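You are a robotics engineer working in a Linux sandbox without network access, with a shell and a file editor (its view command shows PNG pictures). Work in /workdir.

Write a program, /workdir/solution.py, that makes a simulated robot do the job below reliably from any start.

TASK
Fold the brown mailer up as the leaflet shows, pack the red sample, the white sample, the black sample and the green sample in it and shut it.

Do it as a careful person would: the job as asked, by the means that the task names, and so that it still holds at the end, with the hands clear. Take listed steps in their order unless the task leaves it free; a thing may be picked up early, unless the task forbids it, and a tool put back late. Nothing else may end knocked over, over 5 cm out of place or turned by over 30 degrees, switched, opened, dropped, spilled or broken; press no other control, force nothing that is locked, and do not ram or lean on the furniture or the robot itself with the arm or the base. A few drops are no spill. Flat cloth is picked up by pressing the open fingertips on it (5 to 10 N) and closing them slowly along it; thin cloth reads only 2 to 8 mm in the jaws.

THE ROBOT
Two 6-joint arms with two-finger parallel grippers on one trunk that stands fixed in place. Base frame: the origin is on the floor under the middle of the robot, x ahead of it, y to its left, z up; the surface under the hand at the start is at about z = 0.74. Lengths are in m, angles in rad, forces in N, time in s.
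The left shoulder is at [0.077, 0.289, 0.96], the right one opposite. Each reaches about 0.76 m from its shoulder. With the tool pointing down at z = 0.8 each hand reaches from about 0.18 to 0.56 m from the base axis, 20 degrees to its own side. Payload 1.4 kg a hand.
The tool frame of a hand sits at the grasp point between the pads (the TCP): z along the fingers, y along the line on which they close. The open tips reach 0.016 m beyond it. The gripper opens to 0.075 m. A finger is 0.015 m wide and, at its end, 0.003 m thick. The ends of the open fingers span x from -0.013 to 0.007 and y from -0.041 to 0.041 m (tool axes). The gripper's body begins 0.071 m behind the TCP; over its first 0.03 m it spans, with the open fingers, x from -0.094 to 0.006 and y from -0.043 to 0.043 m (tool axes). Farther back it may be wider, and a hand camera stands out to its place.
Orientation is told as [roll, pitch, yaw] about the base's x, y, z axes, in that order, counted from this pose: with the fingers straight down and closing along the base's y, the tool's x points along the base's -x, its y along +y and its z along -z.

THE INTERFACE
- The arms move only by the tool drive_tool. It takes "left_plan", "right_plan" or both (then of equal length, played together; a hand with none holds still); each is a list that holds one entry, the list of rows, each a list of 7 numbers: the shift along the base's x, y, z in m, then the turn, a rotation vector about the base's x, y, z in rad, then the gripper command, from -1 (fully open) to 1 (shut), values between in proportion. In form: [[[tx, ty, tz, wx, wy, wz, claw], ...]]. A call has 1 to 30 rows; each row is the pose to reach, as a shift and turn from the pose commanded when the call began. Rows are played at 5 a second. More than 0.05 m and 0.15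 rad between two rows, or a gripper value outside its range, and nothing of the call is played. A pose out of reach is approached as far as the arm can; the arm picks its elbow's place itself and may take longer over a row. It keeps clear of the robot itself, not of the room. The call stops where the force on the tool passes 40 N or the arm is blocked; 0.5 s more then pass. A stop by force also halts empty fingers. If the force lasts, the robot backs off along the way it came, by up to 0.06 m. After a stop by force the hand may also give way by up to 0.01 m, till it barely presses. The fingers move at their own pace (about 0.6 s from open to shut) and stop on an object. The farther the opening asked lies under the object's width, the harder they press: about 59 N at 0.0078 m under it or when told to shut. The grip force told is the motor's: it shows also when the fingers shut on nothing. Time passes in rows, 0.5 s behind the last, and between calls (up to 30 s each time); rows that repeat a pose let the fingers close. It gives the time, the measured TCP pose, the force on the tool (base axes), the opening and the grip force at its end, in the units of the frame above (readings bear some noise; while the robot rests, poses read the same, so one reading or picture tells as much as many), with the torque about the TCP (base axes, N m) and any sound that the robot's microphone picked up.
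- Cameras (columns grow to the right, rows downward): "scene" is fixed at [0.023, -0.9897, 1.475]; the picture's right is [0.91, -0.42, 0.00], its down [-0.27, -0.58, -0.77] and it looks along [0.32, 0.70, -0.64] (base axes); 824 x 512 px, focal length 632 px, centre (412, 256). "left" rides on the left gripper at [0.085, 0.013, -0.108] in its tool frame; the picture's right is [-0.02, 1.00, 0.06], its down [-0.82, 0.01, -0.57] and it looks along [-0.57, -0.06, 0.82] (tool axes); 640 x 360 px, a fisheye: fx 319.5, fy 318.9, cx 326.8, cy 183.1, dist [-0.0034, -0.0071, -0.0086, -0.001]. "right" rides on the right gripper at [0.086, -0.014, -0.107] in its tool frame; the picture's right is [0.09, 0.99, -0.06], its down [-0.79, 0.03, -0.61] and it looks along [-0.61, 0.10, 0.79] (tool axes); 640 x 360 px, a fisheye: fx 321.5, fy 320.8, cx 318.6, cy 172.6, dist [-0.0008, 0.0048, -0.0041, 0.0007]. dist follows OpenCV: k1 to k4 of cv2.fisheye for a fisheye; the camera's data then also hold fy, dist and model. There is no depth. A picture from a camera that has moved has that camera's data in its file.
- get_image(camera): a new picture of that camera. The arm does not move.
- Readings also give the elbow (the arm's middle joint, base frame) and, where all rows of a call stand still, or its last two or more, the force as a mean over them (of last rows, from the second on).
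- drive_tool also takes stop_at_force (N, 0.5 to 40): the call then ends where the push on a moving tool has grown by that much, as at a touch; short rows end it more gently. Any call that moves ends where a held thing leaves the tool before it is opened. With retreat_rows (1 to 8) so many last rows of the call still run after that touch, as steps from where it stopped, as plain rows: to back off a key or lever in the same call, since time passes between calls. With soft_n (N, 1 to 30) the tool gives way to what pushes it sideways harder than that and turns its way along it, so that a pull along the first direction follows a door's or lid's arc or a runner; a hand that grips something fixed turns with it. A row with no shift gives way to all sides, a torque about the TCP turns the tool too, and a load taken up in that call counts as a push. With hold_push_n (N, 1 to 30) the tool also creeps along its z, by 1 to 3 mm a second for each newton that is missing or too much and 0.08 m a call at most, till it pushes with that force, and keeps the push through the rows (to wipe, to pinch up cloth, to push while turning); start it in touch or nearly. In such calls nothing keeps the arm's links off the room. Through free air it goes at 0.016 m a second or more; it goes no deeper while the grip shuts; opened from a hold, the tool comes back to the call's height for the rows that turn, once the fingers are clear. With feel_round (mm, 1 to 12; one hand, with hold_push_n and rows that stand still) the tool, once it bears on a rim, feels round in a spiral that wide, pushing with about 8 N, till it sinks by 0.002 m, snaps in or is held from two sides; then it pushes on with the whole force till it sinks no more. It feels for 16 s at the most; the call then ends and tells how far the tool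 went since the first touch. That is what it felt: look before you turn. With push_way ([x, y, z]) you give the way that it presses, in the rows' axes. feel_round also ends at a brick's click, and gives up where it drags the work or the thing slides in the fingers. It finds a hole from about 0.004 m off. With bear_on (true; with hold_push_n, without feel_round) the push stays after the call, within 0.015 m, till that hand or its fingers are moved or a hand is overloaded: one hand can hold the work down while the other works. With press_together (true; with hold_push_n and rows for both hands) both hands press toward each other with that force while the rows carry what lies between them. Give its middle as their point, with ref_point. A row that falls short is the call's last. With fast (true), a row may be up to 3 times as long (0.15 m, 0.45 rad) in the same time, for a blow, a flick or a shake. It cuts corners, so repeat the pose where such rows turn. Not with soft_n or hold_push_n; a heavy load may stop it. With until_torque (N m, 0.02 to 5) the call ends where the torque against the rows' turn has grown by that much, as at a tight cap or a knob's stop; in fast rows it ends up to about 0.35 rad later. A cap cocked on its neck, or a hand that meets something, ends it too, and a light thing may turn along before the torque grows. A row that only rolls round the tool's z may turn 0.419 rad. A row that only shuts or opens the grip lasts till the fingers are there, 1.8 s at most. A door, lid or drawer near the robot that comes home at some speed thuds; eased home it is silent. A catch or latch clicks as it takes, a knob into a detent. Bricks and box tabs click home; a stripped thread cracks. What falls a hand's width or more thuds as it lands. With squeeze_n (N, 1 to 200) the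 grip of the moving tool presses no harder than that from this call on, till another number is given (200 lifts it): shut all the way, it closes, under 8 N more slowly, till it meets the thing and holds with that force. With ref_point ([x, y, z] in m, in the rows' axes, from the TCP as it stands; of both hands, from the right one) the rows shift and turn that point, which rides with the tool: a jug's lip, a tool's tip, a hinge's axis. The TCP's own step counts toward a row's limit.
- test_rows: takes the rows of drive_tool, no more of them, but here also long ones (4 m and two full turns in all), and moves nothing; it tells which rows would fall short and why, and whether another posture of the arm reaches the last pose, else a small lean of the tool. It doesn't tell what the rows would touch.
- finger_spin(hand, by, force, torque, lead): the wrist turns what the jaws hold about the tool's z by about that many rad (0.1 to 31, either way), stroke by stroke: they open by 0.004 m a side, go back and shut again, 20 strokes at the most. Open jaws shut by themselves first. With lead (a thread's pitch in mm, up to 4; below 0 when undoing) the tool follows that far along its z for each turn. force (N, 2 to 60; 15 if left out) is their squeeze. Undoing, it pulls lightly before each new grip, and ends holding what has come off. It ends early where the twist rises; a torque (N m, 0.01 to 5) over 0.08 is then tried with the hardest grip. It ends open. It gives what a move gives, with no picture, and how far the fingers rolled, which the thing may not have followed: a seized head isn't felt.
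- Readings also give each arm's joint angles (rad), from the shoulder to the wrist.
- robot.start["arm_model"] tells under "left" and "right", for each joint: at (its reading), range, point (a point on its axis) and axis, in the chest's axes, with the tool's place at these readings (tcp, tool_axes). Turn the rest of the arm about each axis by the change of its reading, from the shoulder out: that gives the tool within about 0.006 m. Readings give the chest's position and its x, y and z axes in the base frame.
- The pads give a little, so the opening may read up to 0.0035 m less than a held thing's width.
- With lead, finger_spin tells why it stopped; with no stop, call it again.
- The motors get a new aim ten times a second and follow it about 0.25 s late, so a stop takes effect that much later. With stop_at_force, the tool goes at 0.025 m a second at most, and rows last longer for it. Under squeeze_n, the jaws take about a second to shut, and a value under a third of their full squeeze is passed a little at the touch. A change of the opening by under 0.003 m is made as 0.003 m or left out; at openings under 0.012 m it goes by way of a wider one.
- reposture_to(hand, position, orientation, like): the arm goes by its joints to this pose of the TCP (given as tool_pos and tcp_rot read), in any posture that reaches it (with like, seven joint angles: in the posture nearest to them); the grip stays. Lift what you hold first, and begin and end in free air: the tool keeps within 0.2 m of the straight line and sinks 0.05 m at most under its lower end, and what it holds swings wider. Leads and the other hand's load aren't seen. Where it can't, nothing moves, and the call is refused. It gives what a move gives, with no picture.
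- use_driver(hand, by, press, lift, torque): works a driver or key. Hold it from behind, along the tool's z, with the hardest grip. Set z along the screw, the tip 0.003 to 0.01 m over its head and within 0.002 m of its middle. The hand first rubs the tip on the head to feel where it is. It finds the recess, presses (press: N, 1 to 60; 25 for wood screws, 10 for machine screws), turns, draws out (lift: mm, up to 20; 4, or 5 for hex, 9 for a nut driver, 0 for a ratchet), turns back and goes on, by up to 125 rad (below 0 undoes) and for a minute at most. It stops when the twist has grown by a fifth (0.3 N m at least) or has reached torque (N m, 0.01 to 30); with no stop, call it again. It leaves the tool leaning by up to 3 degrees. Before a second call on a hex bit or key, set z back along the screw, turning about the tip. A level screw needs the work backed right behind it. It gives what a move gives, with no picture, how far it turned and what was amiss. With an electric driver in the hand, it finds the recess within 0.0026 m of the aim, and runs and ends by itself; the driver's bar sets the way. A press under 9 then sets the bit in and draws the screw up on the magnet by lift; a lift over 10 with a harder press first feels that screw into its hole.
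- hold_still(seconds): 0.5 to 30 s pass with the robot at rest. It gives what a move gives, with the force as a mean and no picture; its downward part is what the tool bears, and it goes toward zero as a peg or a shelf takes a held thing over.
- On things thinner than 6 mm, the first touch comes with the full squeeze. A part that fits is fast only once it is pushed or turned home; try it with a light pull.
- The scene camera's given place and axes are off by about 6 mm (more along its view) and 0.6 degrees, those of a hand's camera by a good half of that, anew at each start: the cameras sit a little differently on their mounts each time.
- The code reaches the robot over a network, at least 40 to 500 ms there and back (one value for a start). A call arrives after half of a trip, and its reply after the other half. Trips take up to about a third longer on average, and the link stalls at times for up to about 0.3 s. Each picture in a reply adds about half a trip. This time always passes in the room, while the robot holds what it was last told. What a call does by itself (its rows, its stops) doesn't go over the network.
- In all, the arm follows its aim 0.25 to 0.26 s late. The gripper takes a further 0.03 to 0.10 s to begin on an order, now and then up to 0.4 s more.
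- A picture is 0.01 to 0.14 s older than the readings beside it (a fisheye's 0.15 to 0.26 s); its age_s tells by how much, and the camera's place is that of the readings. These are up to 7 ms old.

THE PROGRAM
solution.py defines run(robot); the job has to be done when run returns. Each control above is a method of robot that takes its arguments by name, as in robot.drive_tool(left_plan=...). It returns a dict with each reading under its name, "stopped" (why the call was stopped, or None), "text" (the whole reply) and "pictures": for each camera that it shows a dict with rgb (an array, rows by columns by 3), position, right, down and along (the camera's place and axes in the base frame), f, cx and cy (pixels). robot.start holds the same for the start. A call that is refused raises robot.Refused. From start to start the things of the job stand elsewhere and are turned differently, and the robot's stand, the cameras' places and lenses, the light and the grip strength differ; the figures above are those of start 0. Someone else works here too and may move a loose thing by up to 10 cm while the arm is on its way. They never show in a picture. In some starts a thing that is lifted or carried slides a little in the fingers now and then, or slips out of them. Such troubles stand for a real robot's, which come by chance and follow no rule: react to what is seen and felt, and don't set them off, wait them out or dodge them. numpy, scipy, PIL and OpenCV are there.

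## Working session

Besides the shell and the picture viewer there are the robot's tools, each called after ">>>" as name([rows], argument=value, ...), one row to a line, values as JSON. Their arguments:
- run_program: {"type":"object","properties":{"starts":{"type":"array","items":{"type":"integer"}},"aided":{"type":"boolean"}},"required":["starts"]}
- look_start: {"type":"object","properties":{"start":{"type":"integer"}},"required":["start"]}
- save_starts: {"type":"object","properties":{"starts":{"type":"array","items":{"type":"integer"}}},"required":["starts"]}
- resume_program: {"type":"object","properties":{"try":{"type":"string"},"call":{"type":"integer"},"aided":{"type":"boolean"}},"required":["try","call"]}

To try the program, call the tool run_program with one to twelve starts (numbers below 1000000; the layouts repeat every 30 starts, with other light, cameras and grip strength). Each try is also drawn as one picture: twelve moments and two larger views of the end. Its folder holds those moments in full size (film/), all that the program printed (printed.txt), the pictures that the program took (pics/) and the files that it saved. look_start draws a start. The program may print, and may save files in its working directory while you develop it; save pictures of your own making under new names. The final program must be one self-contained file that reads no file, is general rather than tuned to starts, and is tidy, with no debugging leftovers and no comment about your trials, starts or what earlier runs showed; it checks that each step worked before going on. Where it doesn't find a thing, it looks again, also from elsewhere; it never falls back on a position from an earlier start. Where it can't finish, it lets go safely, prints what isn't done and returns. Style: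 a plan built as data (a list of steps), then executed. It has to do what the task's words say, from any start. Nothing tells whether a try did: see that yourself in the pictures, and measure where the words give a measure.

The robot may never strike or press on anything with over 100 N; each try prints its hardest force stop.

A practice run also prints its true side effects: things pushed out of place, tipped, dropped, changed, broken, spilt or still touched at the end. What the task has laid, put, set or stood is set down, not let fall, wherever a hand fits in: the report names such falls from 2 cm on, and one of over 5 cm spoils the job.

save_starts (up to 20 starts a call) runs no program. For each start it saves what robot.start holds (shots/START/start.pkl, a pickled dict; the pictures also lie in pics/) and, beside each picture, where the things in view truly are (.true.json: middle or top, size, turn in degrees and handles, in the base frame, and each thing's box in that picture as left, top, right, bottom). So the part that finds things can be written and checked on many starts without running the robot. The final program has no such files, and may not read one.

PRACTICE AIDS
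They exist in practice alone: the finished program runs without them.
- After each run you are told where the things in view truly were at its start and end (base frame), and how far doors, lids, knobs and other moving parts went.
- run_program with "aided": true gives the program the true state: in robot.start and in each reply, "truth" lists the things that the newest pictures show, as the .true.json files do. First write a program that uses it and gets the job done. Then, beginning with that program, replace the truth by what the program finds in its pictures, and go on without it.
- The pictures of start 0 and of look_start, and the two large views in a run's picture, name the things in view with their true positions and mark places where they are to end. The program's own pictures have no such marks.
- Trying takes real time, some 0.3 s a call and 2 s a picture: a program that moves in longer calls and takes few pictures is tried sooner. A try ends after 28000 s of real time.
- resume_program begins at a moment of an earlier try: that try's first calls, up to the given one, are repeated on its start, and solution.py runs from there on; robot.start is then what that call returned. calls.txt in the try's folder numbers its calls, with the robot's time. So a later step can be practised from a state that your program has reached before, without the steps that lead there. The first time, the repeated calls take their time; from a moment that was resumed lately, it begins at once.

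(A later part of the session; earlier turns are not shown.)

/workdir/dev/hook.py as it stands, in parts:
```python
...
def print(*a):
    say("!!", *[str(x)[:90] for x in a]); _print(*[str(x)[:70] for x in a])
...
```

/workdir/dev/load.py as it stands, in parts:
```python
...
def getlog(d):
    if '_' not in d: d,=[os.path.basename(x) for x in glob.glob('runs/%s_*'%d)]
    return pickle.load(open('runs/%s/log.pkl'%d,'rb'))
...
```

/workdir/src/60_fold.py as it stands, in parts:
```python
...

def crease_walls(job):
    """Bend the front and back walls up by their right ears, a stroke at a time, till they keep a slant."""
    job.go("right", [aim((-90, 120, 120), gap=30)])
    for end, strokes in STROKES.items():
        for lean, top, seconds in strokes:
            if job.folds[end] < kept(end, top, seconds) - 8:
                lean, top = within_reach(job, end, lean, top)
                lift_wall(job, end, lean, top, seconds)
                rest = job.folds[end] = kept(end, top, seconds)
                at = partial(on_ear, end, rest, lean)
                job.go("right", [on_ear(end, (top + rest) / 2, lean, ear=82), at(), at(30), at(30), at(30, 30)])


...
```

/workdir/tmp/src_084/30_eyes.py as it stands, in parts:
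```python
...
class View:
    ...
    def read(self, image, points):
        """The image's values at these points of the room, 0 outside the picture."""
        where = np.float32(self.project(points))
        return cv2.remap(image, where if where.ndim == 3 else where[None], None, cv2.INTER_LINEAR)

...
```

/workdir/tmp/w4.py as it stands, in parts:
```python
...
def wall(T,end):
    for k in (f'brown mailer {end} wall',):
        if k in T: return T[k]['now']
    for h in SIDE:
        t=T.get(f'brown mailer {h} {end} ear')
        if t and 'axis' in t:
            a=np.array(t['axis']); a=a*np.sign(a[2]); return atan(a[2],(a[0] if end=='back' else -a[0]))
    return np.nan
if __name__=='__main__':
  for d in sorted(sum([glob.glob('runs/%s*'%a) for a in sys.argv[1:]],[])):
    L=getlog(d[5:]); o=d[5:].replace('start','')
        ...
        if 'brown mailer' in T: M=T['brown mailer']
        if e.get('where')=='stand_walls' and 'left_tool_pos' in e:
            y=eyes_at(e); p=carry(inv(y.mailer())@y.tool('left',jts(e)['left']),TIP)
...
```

```bash
cd /workdir && cat > tmp/w6.py <<'E'
exec(open('/workdir/tmp/w4.py').read().split("if __name__")[0])
for d in sorted(sum([glob.glob('runs/%s*'%a) for a in sys.argv[1:]],[])):
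    L=getlog(d[5:]); o=d[5:].replace('start','')
    for i,e in enumerate(L):
        T={t['name']:t for t in e.get('truth',[])}
        if e.get('where')=='crease_walls' and e['folds']['front']>0:
            end='back' if e['folds']['back']>0 else 'front'; T0={t['name']:t for t in L[i-1].get('truth',[])}
            o+=' %s%.0f>%.0f/%.0f'%(end[0],wall(T0,end),wall(T,end),e['folds'][end])
        if e.get('where')=='stand_walls': T0={t['name']:t for t in L[i-1].get('truth',[])}; o+=' hold %.0f %.0f %s'%(wall(T0,'back'),wall(T,'back'),np.int32(e['state'][-4:-1])); break
    print(o)
E
python tmp/w6.py 085; sed -n '/^class View/,$p' src/30_eyes.py
```

```text
085_30 f39>18/19 f61>31/31 f77>44/44 b52>21/19 b76>34/31 hold 89 89 [385   4   0]
085_31 f35>16/16 f59>30/29 f78>44/44 b50>20/19 b73>32/31 hold 87 87 [389  66   3]
085_36 f39>18/19 f61>31/31 f78>44/44 b52>20/19 b76>33/31 hold 89 89 [386  -2  -2]
085_43 f38>18/19 f62>32/33 f83>47/49 b50>20/19 b73>32/31 hold 87 87 [402   0   0]
085_44 f39>18/19 f63>32/33 f77>44/44 b52>21/19 b76>33/31 hold 89 89 [389  41  -4]
085_45 f39>18/19 f66>34/35 f85>49/50 b50>19/19 b73>32/31 hold 87 87 [384  -4  -1]
085_46 f32>14/14 f59>30/29 f79>45/44 b47>14/19 b64>26/31 hold 78 78 [397  72   6]
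085_50 f39>18/19 f62>32/32 f81>46/46 b51>20/19 b75>33/31 hold 88 88 [391  -3   0]
085_55 f39>18/19 f58>29/30 f76>43/44 b51>19/19 b74>32/31 hold 88 88 [379  54   0]
085_63 f40>19/19 f64>33/32 f85>48/49 b52>21/19 b76>34/31 hold 89 89 [392   1   2]
085_64 f34>15/15 f58>29/29 f78>44/44 b50>20/19 b75>33/31 hold 88 88 [383  65   1]
085_83 f39>18/19 f61>31/31 f78>44/44 b52>20/19 b75>33/31 hold 88 88 [390  19  -1]
class View:
    """One picture. Its camera's true pose, and with it the robot's outline, are filled in by Eyes."""

    def __init__(self, camera, picture, joints, gaps):
        self.camera, self.joints, self.gaps = camera, joints, gaps
        self.rgb = cv2.GaussianBlur(np.float32(picture["rgb"]), (0, 0), 0.8) + 4
        self.focal = np.array([picture["f"], picture.get("fy") or picture["f"]])
        self.centre = np.array([picture["cx"], picture["cy"]])
        self.fisheye = picture["dist"] if picture.get("model") == "fisheye" else None
        self.pose = shift(*np.multiply(picture["position"], 1000))
        left, _, right = np.linalg.svd(np.transpose([picture["right"], picture["down"], picture["along"]]))
        self.pose[:3, :3] = left @ right
        self.mount = inv(links(camera, joints[camera])[-1]) @ self.pose if camera in SIDE else self.pose
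        self.slack = np.zeros(6)
        self.clear = self.tint = self.brown = self.card = None

    def pixels(self, local):
        """Where points, given in the camera's own frame, fall in the picture."""
        if self.fisheye is None:
            return self.centre + self.focal * local[..., :2] / np.maximum(local[..., 2:], 1)
        radius = np.hypot(local[..., :1], local[..., 1:2]) + 1e-9
        angle = np.minimum(np.arctan2(radius, local[..., 2:]), 1.4)
        bent = angle * np.polyval([*self.fisheye[::-1], 1], angle ** 2)
        return self.centre + self.focal * local[..., :2] * (bent / radius)

    def project(self, points):
        return self.pixels(carry(inv(self.pose), points))

    def read(self, image, points):
        """The image's values at these points of the room, 0 outside the picture."""
        where = np.float32(self.project(points))
        return cv2.remap(image, where if where.ndim == 3 else where[None], None, cv2.INTER_LINEAR)

    def hide(self, balls):
        """Mark what the robot covers, and the dark corners of a fisheye."""
        clear = np.ones(self.rgb.shape[:2], np.uint8)
        if self.fisheye is not None:
            clear = cv2.circle(0 * clear, np.int32(self.centre).tolist(), int(0.96 * self.focal[0]), 1, -1)
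        ring = np.arange(0, 360, 30)[:, None]
        for middle, radius in zip(carry(inv(self.pose), balls[:, :3]), balls[:, 3]):
            if middle[2] > 0 and norm(middle) > 1.05 * radius:
                axes = np.linalg.svd(middle[None])[2] * radius / np.sqrt(1 - radius ** 2 / (middle @ middle))
                cv2.fillPoly(clear, [np.int32(self.pixels(middle + cos(ring) * axes[1] + sin(ring) * axes[2]))], 0)
        self.clear = np.float32(clear)

    def balance(self, white):
        """Express the colours against the table's: brightness, warmth and greenness, all as logarithms."""
        red, green, blue = np.moveaxis(np.log(self.rgb / np.float32(white)), -1, 0)
        self.tint = np.dstack([green, red - blue, green - (red + blue) / 2])
        self.brown = ramp(red - blue, 0.09, 0.25) * self.clear
        self.card = 2 * self.brown - self.clear

    def without(self, mask):
        """This view with a part of it blanked out."""
        view, rest = copy(self), 1 - cv2.dilate(mask, np.ones((5, 5)))
        view.clear, view.brown = self.clear * rest, self.brown * rest
        return view

    def silhouette(self, mailer, folds, names=PANELS):
        mask = np.zeros(self.rgb.shape[:2], np.uint8)
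        for name, pose in panel_poses(folds).items():
            for face in (-CARD / 2, CARD / 2) if name in names else ():
                outline = self.project(carry(mailer @ pose @ shift(z=face), EDGES[name][0]))
                cv2.fillPoly(mask, [np.int32(np.clip(outline, -3000, 3000) * 8)], 1, shift=3)
        return np.float32(mask)

    def outline(self, mailer, folds, names):
        """The points of these panels that bound the mailer in the picture, and the outward way at each."""
        points, ways = [], []
        for name, pose in panel_poses(folds).items():
            if name in names:
                edge, way, corner = EDGES[name]
                points.append([carry(pose @ shift(z=face), edge[corner > 3]) for face in (-CARD / 2, CARD / 2)])
                ways.append(way[corner > 3] @ pose[:3, :3].T)
        points, ways = np.tile(np.concatenate(points, 1), (1, 2, 1)), np.vstack(ways)
        spots = self.project(carry(mailer, points))
        along = self.project(carry(mailer, points[0] + np.r_[ways, -ways])) - spots[0]
        outward = along[:, ::-1] * (1, -1) / (norm(along, axis=1, keepdims=True) + 1e-9)
        outer = ((spots * outward).sum(-1).argmax(0), np.arange(len(outward)))
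        points, spots = points[outer], spots[outer]
        covered = profile(self.silhouette(mailer, folds), spots, outward, [-4, -2, 2, 3.5, 5]) > 0.5
        keep = (covered == (True, True, False, False, False)).all(1)
        return points[keep], spots[keep], outward[keep]

    def card_edges(self, spots, outward, span):
        """How far outward of each spot the card ends, in pixels, and whether it ends within the span."""
        steps = np.arange(-span - 5, span + 5.1, 0.5)
        blue, warmth, clear = (profile(image, spots, outward, steps)
                               for image in (self.rgb[..., 2], self.tint[..., 1], self.clear))
        inner, outer = np.s_[:, 2:-18], np.s_[:, 18:-2]
        slope = blue[:, 11:-9] - blue[:, 9:-11]
        likely = (warmth[inner] - warmth[outer] > 0.15) & (blue[outer] > 1.2 * blue[inner])
        strength = slope * likely * (clear[inner] * clear[outer] > 0.9)
        rows, peak = np.arange(len(spots)), 1 + strength[:, 1:-1].argmax(1)
        before, at, after = (slope[rows, peak + step] for step in (-1, 0, 1))
        fine = np.clip(0.25 * (before - after) / np.minimum(before - 2 * at + after, -1e-6), -0.5, 0.5)
        return steps[10 + peak] + fine, (strength[rows, peak] > 2.5) & (at >= np.maximum(before, after))


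def profile(image, spots, ways, steps):
    """The image's values along a line through each spot."""
    where = spots[:, None] + ways[:, None] * np.asarray(steps)[:, None]
    return ndimage.map_coordinates(image, [where[..., 1], where[..., 0]], order=1)


def palest(views, points, percent):
    """The colour of the bare table, taken from the palest of these points of it."""
    seen = np.vstack([view.read(view.rgb, points)[view.read(view.clear, points) > 0.99] for view in views])
    return np.median(seen[seen[:, 2] >= np.percentile(seen[:, 2], 100 - percent)], 0)


def slopes(function, values, which):
    """The derivatives of a function by some of its values."""
    steps, base = 0.01 * np.eye(len(values)), function(values)
    result = np.zeros((len(base), len(values)))
    for index in which:
        result[:, index] = (function(values + steps[index]) - base) / 0.01
    return result


def fingertip(brightness, guess):
    """The pixel at which the dark finger near this guess ends."""
    corner = np.int32(guess) - (25, 22)
    patch = brightness[corner[1]:corner[1] + 50, corner[0]:corner[0] + 50]
    patch = cv2.resize(patch, None, fx=4, fy=4, interpolation=cv2.INTER_CUBIC)
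    level = (np.percentile(patch[-30:], 15) + np.percentile(patch[:40], 30)) / 2
    for _ in range(2):
        blobs = ndimage.label(patch < level)[0]
        rows, columns = np.nonzero(blobs == 1 + np.bincount(blobs[-1], minlength=2)[1:].argmax())
        end = rows < rows.min() + 12
        column, row = columns[end].mean(), rows[end].mean() - 6.5
        level = ndimage.map_coordinates(patch, [[row - 15, row + 23], [column] * 2], order=1, mode="nearest").mean()
    return corner + (np.array([column, row]) + 0.5) / 4 - 0.5


class Eyes:
    """Keeps the mailer's place and the errors of the arms and cameras fitted to the pictures.

    The flat blank serves as the gauge. Each arm has 24 errors: the offsets and the gains of its
    joints, and a shift and turn each of its base and of its camera.
    """
    PART = {"left": np.arange(24), "right": np.arange(24, 48), "scene": np.arange(48, 54)}
    SPOT, HEIGHT = np.arange(54, 57), 57

    def __init__(self):
        arm = np.diag([0.5] * 3 + [2.3] * 3 + [0.7] * 6 + [3] * 3 + [0.5, 0.5, 0.3] + [4] * 3 + [0.35] * 3)
        arm[12:14, 3:6] += 2.3 * np.array([(4.3, 0, 0), (0, 1.6, -0.75)])  # wrist offsets turn the tips more than move them
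        spread = block_diag(arm, arm, np.diag([6, 6, 15, 0.6, 0.6, 0.6, 50, 50, 20, 10]))
        self.doubt = spread @ spread.T
        self.state = np.r_[np.zeros(57), 742]
        self.white = {}

    @property
    def spot(self):
        return self.state[self.SPOT]

    @property
    def table(self):
        return self.state[self.HEIGHT] - CARD / 2

    def mailer(self, state=None):
        x, y, yaw, z = (self.state if state is None else state)[-4:]
        return shift(x, y, z) @ turn(z=yaw)

    def tool(self, hand, joints, state=None):
        """Where the tool truly is when the joints read like this."""
        offsets, gains, base, _ = (self.state if state is None else state)[self.PART[hand]].reshape(4, 6)
        joints = joints + offsets + gains / 100 * (joints - JOINT_MIDDLE)
        return arm_base(hand) @ nudge(base) @ inv(arm_base(hand)) @ links(hand, joints)[-1]

    def joints(self, hand, pose):
        """How the joints read when the tool truly has this pose, and what they have to spare."""
        offsets, gains, base, _ = self.state[self.PART[hand]].reshape(4, 6)
        joints, spare = joints_for(hand, arm_base(hand) @ inv(arm_base(hand) @ nudge(base)) @ pose)
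        joints = joints - offsets - gains / 100 * (joints - JOINT_MIDDLE)
        return joints, min(spare, *(joints - JOINT_RANGE[0]), *(JOINT_RANGE[1] - joints))

    def before_trunk(self, hand, pose, gap):
        """How far the robot, by its readings, takes the arm to be from the room that it guards."""
        return before_trunk(arm_balls(hand, links(hand, self.joints(hand, pose)[0])[-1], gap))

    def camera(self, view, state):
        on_mount = view.mount @ nudge(state[self.PART[view.camera][-6:]])
        return self.tool(view.camera, view.joints[view.camera], state) @ on_mount if view.camera in SIDE else on_mount

    def develop(self, views):
        """Give the views their true poses, mask the robot and take the colour cast out."""
        for view in views:
            view.pose = self.camera(view, self.state) @ nudge(view.slack)
            balls = {hand: arm_balls(hand, self.tool(hand, view.joints[hand]), view.gaps[hand]) for hand in SIDE}
            view.hide(np.vstack([some[:-2] if hand == view.camera else some + (0, 0, 0, 8)
                                 for hand, some in balls.items()]))
        top = grid(np.arange(320, 680, 8), np.arange(-500, 500, 8), [self.table])
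        for camera in {view.camera for view in views} - set(self.white):
            self.white[camera] = palest([view for view in views if view.camera == camera], top, 25)
        for view in views:
            view.balance(self.white[view.camera])

    def fit_mounts(self, views):
        """Correct the place of each hand's camera by where it sees its own open fingertips."""
        for hand in SIDE:
            own = [view for view in views if view.camera == hand]
            view, mount = own[0], self.PART[hand][-6:]
            tips = [(7.5, side * (np.mean([each.gaps[hand] for each in own]) / 2 + 1.5), 15) for side in (1, -1)]

            def expected(state):
                return view.pixels(carry(inv(view.mount @ nudge(state[mount])), tips)).ravel()

            brightness = np.median([each.rgb.max(2) for each in own], 0)
            seen = np.ravel([fingertip(brightness, guess) for guess in expected(self.state).reshape(2, 2)])
            start = self.state.copy()
            for _ in range(3):
                slope = slopes(expected, self.state, mount)
                gain = self.doubt @ slope.T @ inv(slope @ self.doubt @ slope.T + 0.6 ** 2 * np.eye(4))
                self.state = start + gain @ (seen - expected(self.state) + slope @ (self.state - start))
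            self.doubt -= gain @ slope @ self.doubt

    def seek(self, views, folds, spots, step):
        """The spot, near one of these, where the mailer's shape best matches the brown in the views."""
        inside, outside = card_points(folds, 33), grid(np.arange(-180, 370, 26), np.arange(-286, 287, 26), [0])
        away = cKDTree(card_points(folds, 8)[:, :2]).query(outside[:, :2])[0]
        outside = outside[(away > 12) & (away < 45)]

        def score(some):
            on, off = (lay_out(some, points + (0, 0, self.table)) for points in (inside, outside))
            return sum(view.read(view.card, on).sum(1) - view.read(view.brown, off).sum(1) for view in views)

        return climb(score, spots, step, 4)

    def fit(self, views, folds, names=PANELS, spans=(16, 10, 6, 4, 3), learn=False):
        """Fit the mailer's outline to the views; with learn, fit the errors of the arms as well.

        Returns the share of the outline in view that was found where it should be.
        """
        free = np.arange(len(self.state)) if learn else self.SPOT
        start, doubt = self.state.copy(), self.doubt.copy()
        doubt[self.SPOT, self.SPOT] += np.square([30, 30, 10])
        looseness = np.diag(1 / np.square([1.2, 1.2, 1.2, 0.25, 0.25, 0.25]))
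        for span in spans:
            weight = inv(doubt)
            pull = weight @ (start - self.state)
            terms, hits, wanted = [], 0, 0
            for view in views:
                view.pose = self.camera(view, self.state) @ nudge(view.slack)
                points, spots, outward = view.outline(self.mailer(), folds, names)
                miss, found = view.card_edges(spots, outward, span)
                local = carry(inv(view.pose) @ self.mailer(), points)
                by_camera = slopes(lambda six: (view.pixels(carry(inv(nudge(six)), local)) * outward).sum(1),
                                   np.zeros(6), range(6))
                back = inv(self.camera(view, self.state)) @ self.mailer()
                by_state = slopes(lambda state: change(np.eye(4), back @ inv(self.mailer(state)) @ self.camera(view, state)),
                                  self.state, np.intersect1d(free, [*self.PART[view.camera], *self.SPOT, self.HEIGHT]))
                trust = by_camera.T * found / ((span / 4) ** 2 + miss ** 2)
                stiff = trust @ by_camera
                push = trust @ miss + stiff @ view.slack
                give = inv(stiff + looseness * (1 if view.camera in SIDE else 400))
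                weight += by_state.T @ (stiff - stiff @ give @ stiff) @ by_state
                pull += by_state.T @ (push - stiff @ give @ push)
                terms.append((give @ push, give @ stiff @ by_state))
                hits += np.sum(found & (abs(miss) < 1.5))
                wanted += np.sum(profile(view.clear, spots, outward, [-4, 4]).min(1) > 0.9)
            step = np.zeros(len(start))
            step[free] = solve(weight[np.ix_(free, free)], pull[free])
            self.state += step
            for view, (slack, relief) in zip(views, terms):
                view.slack = slack - relief @ step
        share = hits / max(wanted, 60)
        if learn and share > 0.6:
            self.doubt = inv(weight)
        elif learn:
            self.state = start
        self.develop(views)
        return share

    def likeliest(self, views, folds, changes):
        """The one of these changes to the folds that best matches the views, or else is the smallest."""
        def match(angles):
            shapes = (view.silhouette(self.mailer(), {**folds, **angles}) for view in views)
            return (sum(np.vdot(shape, view.card) for shape, view in zip(shapes, views))
                    - 4 * sum(abs(angle - folds[name]) for name, angle in angles.items()))

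        return max(changes, key=match)
```

```bash
cd /workdir && wc -l src/*.py && cat src/60_fold.py
```

```text
  102 src/00_head.py
   85 src/10_arm.py
   73 src/20_mailer.py
  287 src/30_eyes.py
  149 src/35_table.py
  167 src/40_hands.py
  157 src/50_job.py
  176 src/55_carry.py
  124 src/57_slide.py
  266 src/60_fold.py
  133 src/70_lid.py
   45 src/80_plan.py
 1764 total
# ---------------------------------------------------------------- folding the box

EAR_AT = {"front": -90, "back": 82}


def pin(place, attitude, force):
    return [aim((*place, z), attitude, force=(0, 0, -push)) for z, push in ((80, 0), (8, 0), (2, 0), (2, force))]


def pin_blank(job, hand):
    """Hold the blank down with this hand, unless it does so already, and see where it lies."""
    if job.hands.aims[hand].wrench[2] > -20:
        job.visit(LOOKOUT, hands=[OTHER[hand]])
        job.go(hand, pin((0, 30), tilt(25), 24))
        job.locate(job.look([OTHER[hand], "scene"]), lying_flat(job))


def lying_flat(job):
    return [name for name, pose in panel_poses(job.folds).items() if np.allclose(pose, np.eye(4))]


def round_crease(x, y, z, angle, radius, inward, push=0, down=0, rise=0, lean=0, gap=0, point=(2, -3, 16)):
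    """A fingertip on a circle about a crease that runs along x, pushing toward the crease."""
    return aim((x, y + radius * cos(angle), z + radius * sin(angle) + rise), tilt(inward, lean), gap, point,
               (0, -push * cos(angle), -down - push * sin(angle)))


def pry(at, length, inward, follow, top, rise):
    """Push on a flat panel's cut edge, and lift it by friction while the finger tips along with it."""
    path = [at(0, length + 7, inward, rise=height) for height in (60, 25, 10, 3)]
    for out, push, down in ((6, 0, 2), (0, 5, 2.5), (0, 2, 6), (0, 6, 5)):
        path += [at(0, length + out, inward, push, down)] * 3
    path += [at(0, length, inward, 6, 1), at(2, length, inward, 6)]
    return path + [at(angle, length, inward - follow * angle, 6, rise=rise * min(1, angle / 30))
                   for angle in np.linspace(7, top, 6)]


def fold_ear(job, hand, end):
    """Pry an ear off the table, slide under it and fold it right over, so that it springs back to upright."""
    pin_blank(job, OTHER[hand])
    x = EAR_AT[end]
    edge = partial(round_crease, x, 100, -CARD / 2, lean=4 * (end == "back"))

    def under(angle, radius=44, down=0, point=(2, -3, 16)):
        return round_crease(x, 100, 0, angle, radius, np.interp(angle, (30, 110), (45, 0)), 0, down, 0, x / 8, 0, point)

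    job.go(hand, pry(edge, 60, 3, 0.46, 50, 0) + [edge(50, 73, -20), edge(25, 76, 20), under(7, 74, point=(2, 3, 16))])
    job.go(hand, [under(5, 66), under(6, 58), under(8, 50), under(17, 47),
                  *map(under, (35, 60, 85, 110, 135, 152, 161, 166, 169)), under(171, down=1.5), under(172, down=3.5),
                  *[under(174, down=6)] * 3, *map(under, (160, 135, 110)), under(100, 80)])
    job.folds[f"{hand} {end} ear"] = 88


def ear_stands(job, hand, end):
    job.visit(LOOKOUT, hands=[hand])
    return job.gauge(job.look([hand, "scene"]), f"{hand} {end} ear", 0, 104, 8) > 60


def curl_side(job, hand):
    """Bend the end of a side up a little, so that a finger can get under it later."""
    pin_blank(job, OTHER[hand])
    edge = partial(round_crease, -30, 168, -CARD / 2, gap=WIDEST, point=(2, WIDEST / 2, 16))
    job.go(hand, pry(edge, 66, 6, 0.6, 62, 8), wait=1)
    job.go(hand, [edge(62, 80, -31, rise=8), edge(40, 96, 0, rise=40)])
    job.folds[f"{hand} top"] = 8


def side_curls(job, hand):
    job.visit(LOOKOUT, hands=[hand])
    return job.gauge(job.look([hand, "scene"]), f"{hand} top", 0, 30, 2) > 8


def on_ear(end, wall, lean, gap=0, rise=0, ear=88, down=0, torque=0):
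    """The fingers on an upright ear of the front or back wall, by which they turn that wall."""
    way, reach, height = (1, 42, 39) if end == "back" else (-1, 28, 42)
    bend = turn(y=-way * wall) @ turn(x=ear - 90)
    return aim(carry(shift(64 * way, 100) @ bend, (reach * way, 0, height)), bend @ tilt(0, lean), gap, (0, 0, 4 + rise),
               (0, 0, -down), (0, -way * torque, 0))


# The hand's lean against the wall, the angle to bend the wall to, and the seconds there.
STROKES = {"front": [(10, 40, 2), (38, 68, 2), (60, 88, 8)], "back": [(4, 52, 2), (-18, 74, 2)]}


def kept(end, angle, seconds):
    """The angle that a wall keeps after it was held at this one. The lid weighs on the back wall."""
    return (angle - (8 if end == "front" else 20)) * np.interp(seconds, (2, 8), (0.58, 0.63))


def within_reach(job, end, lean, top):
    """The lean and the angle of a stroke, cut down to what the trunk and the wrist leave room for."""
    def pose(wall, lean):
        return placed(job.eyes.mailer(), on_ear(end, wall, lean), SIDE["right"]).pose

    lean -= sum(job.eyes.before_trunk("right", pose(job.folds[end], lean - less), 30) < -2 for less in range(15))
    return lean, top - sum(job.eyes.joints("right", pose(top - less, lean))[1] < 4 for less in range(10))


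def lift_wall(job, end, lean, top, seconds):
    start = job.folds[end]
    at = partial(on_ear, end, lean=lean)
    ear = 76 if end == "back" else 72
    job.go("right", [on_ear(end, start, lean + 7 * (end == "back"), 30, 45), at(start, gap=30)] + [at(start)] * 3)
    job.holds_card("right", f"{end} ear")
    job.go("right", [at(start + (top - start) * share, ear=88 + (ear - 88) * min(1, 1.5 * share), down=3, torque=220)
                     for share in np.linspace(0.1, 1, 5)], wait=seconds)


def crease_walls(job):
    """Bend the front and back walls up by their right ears, a stroke at a time, till they keep a slant."""
    job.go("right", [aim((-90, 120, 120), gap=30)])
    for end, strokes in STROKES.items():
        for lean, top, seconds in strokes:
            if job.folds[end] < kept(end, top, seconds) - 8:
                lean, top = within_reach(job, end, lean, top)
                lift_wall(job, end, lean, top, seconds)
                rest = job.folds[end] = kept(end, top, seconds)
                at = partial(on_ear, end, rest, lean)
                job.go("right", [on_ear(end, (top + rest) / 2, lean, ear=82), at(), at(30), at(30), at(30, 30)])


def on_ears(wall, rise=0, push=0, down=0):
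    """The slanting edge of one open finger on the front ear."""
    place = carry(shift(-64, 100, rise) @ turn(y=wall), (-58, 0, 26))
    return aim(place, tilt(42, 0, 90), 66, (-16, 36.5, -3.3), (push, 0, -down))


def across_ears(gap, down):
    """The slanting edges of both fingers on the ears of the upright walls. Closing draws the walls in."""
    return aim((0, 100, 58), tilt(42, 0, 90), gap, (-16, 0, -3.3), (0, 0, -down))


def stand_walls(job):
    """Stand both walls up, and leave the left hand holding them by their ears."""
    lift_wall(job, "back", -30, 87, 0)
    back = partial(on_ear, "back", 87, -30)
    job.go("right", [back(ear=76, down=12, torque=220)])
    job.go("left", [aim((-12, 8, z), tilt(22, 24)) for z in (2, 100)] + [aim((-40, 100, 120), tilt(30, 0, 45), 66)])
    for push in (4, 5, 6):
        job.go("left", [on_ears(55, 35)], wait=0.2)
        slant = job.gauge(job.look(["left"]), "front", 36, 60, 2)
        job.go("left", [on_ears(slant, 12), on_ears(slant, 5), on_ears(slant, 2), on_ears(slant + 1, 0, push / 2, 3),
                        on_ears(slant + 4, 0, push, 6), on_ears(slant + 16, 0, push - 1, 8), on_ears(78, 0, push - 2, 9),
                        on_ears(86, 0, 0.5, 11), on_ears(90, 0, 0, 13)], wait=0.4)
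        if norm(job.hands.shortfall("left")[:2]) < 12:
            break
        job.go("left", [on_ears(80), on_ears(70, 35)])
    else:
        raise Trouble("the front wall does not come up")
    job.go("left", [across_ears(66, 20), across_ears(62, 20)], wait=0.4)
    job.go("right", [back(ear=80), back(ear=95), back(ear=92), back(30, ear=92), back(30, ear=92), back(30, 50, ear=92),
                     aim((-8, 200, 125), tilt(20, 30))])
    job.folds.update(front=90, back=90)
    views = job.look(["left"])
    for end in EAR_AT:
        need(job.gauge(views, end, 30, 90, 20) > 80, f"the {end} wall has sprung back")


def astride(gap, z, y=99.7, down=0):
    return aim((-8, y, z), tilt(0, 27), gap, force=(0, 0, -down))


def pushing(y, z, inward, lean, gap=0, force=(0, 0, 0)):
    """The tip of the inner finger at a place beside or over a side."""
    return aim((-8, y, z), tilt(inward) @ tilt(0, lean), gap, (2, -gap / 2 - 2, 15), force)


def raising(angle, radius, *rest):
    return pushing(103 + radius * cos(angle) + 2 * sin(angle), radius * sin(angle) - 2 * cos(angle), *rest)


def rolling(angle, radius, gap, push=2):
    return pushing(98 + radius * cos(angle) + 2 * sin(angle), 65 + radius * sin(angle) - 2 * cos(angle), 0, 27, gap,
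                   (0, -push * sin(angle), push * cos(angle)))


def side_folds(hand, *angles):
    return {f"{hand} {part}": angle for part, angle in zip(("outer", "top", "inner"), angles)}


def roll_side(job, hand):
    """Raise a side, roll it over the ears, pinch it flat and press its tabs home."""
    path = [pushing(*row, 10) for row in ((244, 110, 12), (243, 18, 12), (242, 10, 14), (240, 7, 16), (230, 7, 22),
                                          (220, 7, 26))]
    path += [raising(*row) for row in ((18.5, 113, 28, 10), (40, 105, 32, 20), (65, 98, 25, 27, 20),
                                       (80, 102, 15, 27, 45), (92, 106, 8, 27, 70))]
    job.go(hand, path + [rolling(115, 42, 75), rolling(140, 42, 75), rolling(160, 42, 75), rolling(180, 44, 72)])
    job.go(hand, [rolling(200, 46, 65), rolling(220, 48, 52), rolling(235, 52, 42, 0),
                  astride(36, 12, 88, 3), astride(34, 10, 90, 3)], wait=0.4)
    for _ in range(4):
        job.hands.make_up_height(hand)
        job.go(hand, [astride(0, 9)], wait=1)
        if 5 < job.hands.gap(hand) < 16:
            job.go(hand, [astride(0, 9)] * 4 + [astride(0, 9, down=18), astride(0, 4, down=25)], wait=0.8, squeeze=10)
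            if "click" in job.hands.heard:
                break
        job.go(hand, [astride(0, 4), *[astride(22, 4, 95)] * 2, astride(22, 11, 95)], wait=0.4, squeeze=FULL_SQUEEZE)
    else:
        job.go(hand, [rolling(*row, 0) for row in ((235, 52, 42), (220, 48, 52), (200, 46, 65), (180, 44, 75), (130, 60, 75))])
        raise Trouble(f"the tabs of the {hand} side have not clicked home")
    job.go(hand, [astride(0, 4, down=2), *[astride(30, 4, 97)] * 2, astride(30, 85, 97)], squeeze=FULL_SQUEEZE)
    job.folds.update(side_folds(hand, 90, 90, 90))


def press_side(job, hand):
    """Lay the slanting edges of both fingers across the top of a side, and bear down on it."""
    def on_top(rise, down=0):
        return aim((-10, 98, 66 + rise), tilt(38, 0, 90), 58, (-16, 0, -3.3), (0, 0, -down))

    job.go(hand, [aim((-65, 112, 130), tilt(28, 0, 55), 40), on_top(25), on_top(5), on_top(0), on_top(0, 10)])
    need(job.hands.shortfall(hand)[2] < 15, f"the {hand} side does not stand")
    job.go(hand, [on_top(0, 24)], wait=0.4)


def lock_first_side(job):
    need(job.folds["right inner"] < 45, "the right side has sprung back half rolled")
    job.visit(LOOKOUT)
    job.go("left", pin((-12, 8), tilt(22, 24), 15))
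    crease_walls(job)
    stand_walls(job)
    roll_side(job, "right")
    press_side(job, "right")
    job.go("left", [on_ears(90), on_ears(90, 30), aim((-20, 180, 120), tilt(22, 10, 45))])


def lock_second_side(job):
    need(job.folds["left inner"] < 45, "the left side has sprung back half rolled")
    if abs(job.eyes.spot[2]) > 9:
        berth_box(job, 2)
    press_side(job, "right")
    roll_side(job, "left")


def square_second_side(job):
    press_side(job, "left")
    job.inspect()


def side_stands(hand, job):
    """Tell a locked side from one that lies flat or has sprung half open; the walls spring back with the first."""
    slants = grid((0, 18, 35, 51), (0, 20, 32, 44)) if hand == "right" else [(90, 90)]
    loose = [{**side_folds(hand, *angles), "front": front, "back": back}
             for angles in ((0, 16, 6), (12, 18, 28), (14, 34, 64), (48, 38, 62)) for front, back in slants]
    job.inspect(loose + [{**side_folds(hand, 90, 90, 90), "front": 90, "back": 90}])
    return job.folds[f"{hand} outer"] > 80


def at_berth(job, leeway):
    return all(abs(job.eyes.spot - job.berth) < leeway * np.array([5, 10, 2.5]))


def berth_box(job, leeway=1):
    """Take the box by a side and slide it to where both hands reach its lid."""
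    for _ in range(4):
        if at_berth(job, leeway):
            return
        hand = "left" if job.eyes.spot[1] + job.berth[1] > 0 and job.folds["left outer"] > 80 else "right"
        job.visit(HOME, np.eye(4), [OTHER[hand]])
        job.go(hand, [astride(40, 100), astride(40, 32), astride(0, 32)], wait=0.8, squeeze=SQUEEZE)
        job.eyes.state[Eyes.SPOT] = job.berth
        job.go(hand, [astride(0, 33)], speed=60, wait=0.2)
        job.go(hand, [astride(40, 32)] * 3 + [astride(40, 100)], squeeze=FULL_SQUEEZE)
        job.inspect()
    raise Trouble("the box does not follow the hand")
```

```bash
cd /workdir && cat src/40_hands.py src/80_plan.py && cat dev/x4.py
```

```text
# ---------------------------------------------------------------- moving the hands

Aim = namedtuple("Aim", "pose gap wrench")
FULL_SQUEEZE = 200


class Trouble(Exception):
    """A step has not gone as it should."""


def need(condition, otherwise):
    if not condition:
        raise Trouble(otherwise)


def tilt(inward=0, forward=0, spin=0):
    """An attitude of the hand, counted from fingers down; the fingers then point inward and forward."""
    return turn(y=-forward) @ turn(x=-inward) @ turn(z=spin)


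def aim(place, attitude=np.eye(4), gap=0, point=TIP, force=(0, 0, 0), torque=(0, 0, 0), contact=None):
    """The hand with this point of it at the place, exerting a force there (or at contact) and a torque."""
    pose = shift(*place) @ attitude @ DOWN @ shift(*np.negative(point))
    lever = pose[:3, :3] @ (contact or point)
    return Aim(pose, gap, np.r_[force, np.cross(lever, force) + torque])


def placed(frame, goal, side=1):
    """An aim, given in this frame and mirrored if side is -1, in the room."""
    mirror = np.diag([1, side, 1, 1])
    axes = (frame @ mirror)[:3, :3]
    return Aim(frame @ mirror @ goal.pose @ mirror, goal.gap, np.r_[axes @ goal.wrench[:3], side * axes @ goal.wrench[3:]])


def blend(first, second, share):
    return Aim(between(first.pose, second.pose, share), *(a + (b - a) * share for a, b in zip(first[1:], second[1:])))


def strides(first, second, longest, widest):
    step = change(first, second)
    return max(norm(step[:3]) / longest, norm(step[3:]) / widest)


class Hands:
    """Moves the tools to their true aims. The joints are springs, so a force is made by aiming beyond."""

    def __init__(self, robot, eyes):
        self.robot, self.eyes, self.reading = robot, eyes, robot.start
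        self.sent, self.aims, self.drift = {}, {}, {}
        self.heard, self.squeeze = "", FULL_SQUEEZE
        for hand in SIDE:
            self.start_afresh(hand, self.gap(hand))

    def gap(self, hand):
        return 1000 * self.reading[f"{hand}_opening"]

    def joints(self, hand):
        roll, pitch, yaw = np.degrees(self.reading[f"{hand}_tcp_rot"])
        place = np.multiply(self.reading[f"{hand}_tool_pos"], 1000)
        return joints_for(hand, shift(*place) @ turn(z=yaw) @ turn(y=pitch) @ turn(x=roll) @ DOWN)[0]

    def pose(self, hand):
        return self.eyes.tool(hand, self.joints(hand))

    def shortfall(self, hand):
        return carry(self.aims[hand].pose, TIP) - carry(self.pose(hand), TIP)

    def start_afresh(self, hand, gap):
        """Command the pose that the hand has, so that the pose from which the next rows count is known."""
        with suppress(self.robot.Refused):
            self.robot.reposture_to(hand=hand, position=list(self.reading[f"{hand}_tool_pos"]),
                                    orientation=list(self.reading[f"{hand}_tcp_rot"]),
                                    like=list(self.reading[f"{hand}_joint angles"]))
        self.sent[hand] = links(hand, self.joints(hand))[-1]
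        self.aims[hand] = Aim(self.pose(hand), gap, np.zeros(6))
        self.drift[hand] = self.joints(hand), np.zeros(6)

    def view(self, camera):
        picture = self.robot.get_image(camera=camera)["pictures"][camera]
        return View(camera, picture, {hand: self.joints(hand) for hand in SIDE}, {hand: self.gap(hand) for hand in SIDE})

    def swing(self, hand, goal, start=None):
        """The way to an aim on which all joints turn evenly."""
        start = start or self.aims[hand]
        first, last = (self.eyes.joints(hand, end.pose)[0] for end in (start, goal))
        count = int(strides(start.pose, goal.pose, 80, 13) + abs(last - first)[5] / 60) + 1
        return [blend(start, goal, share)._replace(pose=self.eyes.tool(hand, first + (last - first) * share))
                for share in np.arange(1, count) / count] + [goal]

    def move(self, paths, speed=150, wait=0, squeeze=None):
        """Lead each hand along its list of aims, in step with the other, then wait for so many seconds.

        A squeeze holds until another is given.
        """
        self.heard, self.squeeze = "", squeeze or self.squeeze
        rows = [{hand: self.aims[hand] for hand in paths}]
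        for index in range(max(map(len, paths.values()))):
            legs = {hand: (rows[-1][hand], path[min(index, len(path) - 1)]) for hand, path in paths.items()}
            count = int(np.ceil(max(max(strides(a.pose, b.pose, speed / 5, 7.5), abs(b.gap - a.gap) / 25,
                                        norm(b.wrench[:3] - a.wrench[:3]) / 6, 1) for a, b in legs.values()) - 1e-6))
            rows += [{hand: blend(*leg, (row + 1) / count) for hand, leg in legs.items()} for row in range(count)]
        rows = rows[1:] + rows[-1:] * round(5 * wait)
        while rows:
            rows = self.play(rows)

    def make_up_height(self, hand):
        """Press or lift a little more till the hand, which rubs on something, is at the height of its aim."""
        for _ in range(4):
            goal, low = self.aims[hand], self.shortfall(hand)[2]
            if abs(low) > 2:
                self.move({hand: [goal._replace(wrench=goal.wrench + np.eye(6)[2] * np.clip(low / 2.5, -2, 3))]}, wait=0.2)

    def command(self, hand, goal):
        """The pose to ask for: beyond the aim by what the friction and the wanted force take up."""
        joints = self.eyes.joints(hand, goal.pose)[0]
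        before, way = self.drift[hand]
        way = np.clip(way + 2 * (joints - before), -1, 1)
        self.drift[hand] = joints, way
        joints = joints + way * JOINT_LAG + joint_torques(hand, joints, goal.wrench) / JOINT_STIFFNESS
        pose = links(hand, np.clip(joints, *JOINT_RANGE))[-1]
        return shift(x=max(0, -before_trunk(arm_balls(hand, pose, goal.gap)))) @ pose

    def play(self, rows):
        """Send the rows, and return those that are left if the robot breaks off."""
        orders, last = [], self.sent
        for index, row in enumerate(rows):
            poses = {hand: self.command(hand, goal) for hand, goal in row.items()}
            count = 1 + int(max(strides(last[hand], poses[hand], 49, 8.4) for hand in row))
            orders += [(index, {hand: between(last[hand], poses[hand], (part + 1) / count) for hand in row})
                       for part in range(count)]
            last = poses
        for first in range(0, len(orders), 30):
            batch = orders[first:first + 30]
            plans = {f"{hand}_plan": [[self.order(hand, poses[hand], rows[index][hand].gap) for index, poses in batch]]
                     for hand in rows[0]}
            try:
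                self.reading = self.robot.drive_tool(**plans, squeeze_n=self.squeeze)
            except self.robot.Refused as refusal:
                raise Trouble(refusal) from refusal
            text, stopped = self.reading["text"], self.reading["stopped"]
            self.heard += "".join(re.findall(r"heard:.*", text))
            if stopped or "out of reach" in text:
                number = re.search(r"row (\d+)", stopped or text)
                index = batch[min(int(number[1]), len(batch)) - 1 if number else 0][0]
                return self.take_up(rows[index:], stopped)
            self.sent.update(batch[-1][1])
            self.aims.update(rows[batch[-1][0]])
        return []

    def take_up(self, rows, stopped):
        """The rows to go on with after a finger has lost touch, or after a jolt while pressing."""
        holding = {hand: goal for hand, goal in self.aims.items() if hand not in rows[0]}
        for hand, goal in {**(holding if stopped else {}), **rows[0]}.items():
            self.start_afresh(hand, goal.gap)
        need(stopped, "a pose was out of reach")
        rows = [{**holding, **row} for row in rows]
        if "left the tool" not in stopped:
            hand = "left" if "left hand" in stopped else "right"
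            need("force" in stopped and norm(rows[0][hand].wrench[:3]) > 3, stopped)
            rows = [{**row, hand: row[hand]._replace(wrench=0.75 * row[hand].wrench)} for row in rows]
        return [{**self.aims, **holding}] * 2 + rows

    def order(self, hand, pose, gap):
        step = change(self.sent[hand], pose)
        return np.r_[step[:3] / 1000, np.radians(step[3:]), np.clip(1 - 2 * gap / WIDEST, -1, 1)].tolist()


# ---------------------------------------------------------------- the plan

Step = namedtuple("Step", "name act check arguments", defaults=[None, ()])
TRIES = 4


def make_plan():
    plan = [Step("find the mailer and the samples", survey),
            Step("move samples out of the way", make_room),
            Step("slide the mailer between the hands", slide_blank),
            Step("look at the mailer closely", calibrate)]
    for hand in SIDE:
        plan += [Step(f"fold the {hand} {end} ear", fold_ear, ear_stands, (hand, end)) for end in EAR_AT]
        plan += [Step(f"curl the {hand} side", curl_side, side_curls, (hand,))]
    plan += [Step("stand the walls up and lock the right side", lock_first_side, partial(side_stands, "right")),
             Step("lock the left side", lock_second_side, partial(side_stands, "left")),
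             Step("press the left side square", square_second_side),
             Step("set the box straight for packing", berth_box)]
    plan += [Step(f"pack the {colour} sample", pack, is_packed, (colour,)) for colour in COLOURS]
    return plan + [Step("set the box straight for shutting", berth_box),
                   Step("fold the wings and the flap", crease_lid, lid_creased),
                   Step("shut the lid", shut_lid, lid_is_shut)]


def carry_out(job, step):
    """Do a step and check it. After trouble let go, see how things stand and try again."""
    for attempt in range(TRIES):
        try:
            if not (attempt and step.check and step.check(job, *step.arguments)):
                step.act(job, *step.arguments)
                need(not step.check or step.check(job, *step.arguments), "it does not look done")
            return True
        except Trouble as trouble:
            print(f"{step.name}: {trouble}")
            job.let_go()
    return False


def run(robot):
    job, plan = Job(robot), make_plan()
    for index, step in enumerate(plan):
        if not carry_out(job, step):
            print("Not done:", "; ".join(step.name for step in plan[index:]))
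            return
    print("The mailer is folded, packed and shut.")

_N0 = 156
def _thaw(job, blob):
    d, e, h, t = _pk.loads(blob); vars(job).update(d); vars(job.eyes).update(e); job.folds.update(front=90, back=90)
    job.table = Table.__new__(Table); vars(job.table).update(t); job.table.distances = np.float64(job.table.distances)
    job.go("left", [across_ears(62, 20)], [astride(34, 10, 90, 3)])
def rep(job, h, tag):
    r = job.hands.robot; r.get_image(camera=OTHER[h]); M = inv(job.eyes.mailer())
    say(r.n, tag, carry(M @ job.hands.pose(h), TIP), "heel", carry(M @ job.hands.pose(h), (6, 0, -71)), "g%.1f" % job.hands.gap(h), job.hands.reading[h + "_ft_force"], [round(r.T["brown mailer %s %s" % (h, k)]["now"]) for k in ("outer wall", "wall top", "inner wall")], job.hands.heard)
def heel(gap, z, y=99.7, down=0, lean=45):
    return aim((28, y, z), tilt(0, lean), gap, force=(0, 0, -down), contact=(6, 0, -50))
def lock_first_side(job):
    h = "right"; rep(job, h, "start")
    job.go(h, [heel(34, 12, 90, 3)], wait=0.4); rep(job, h, "leant")
    job.go(h, [heel(0, 12)], wait=1); rep(job, h, "pinched")
    job.go(h, [heel(0, 12)] * 4, squeeze=6); rep(job, h, "light")
    for f in (6, 12, 18, 24):
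        job.go(h, [heel(0, 7, down=f)], wait=0.6); rep(job, h, "press %d" % f)
    job.hands.robot.get_image(camera="scene")
    raise _Halt
```

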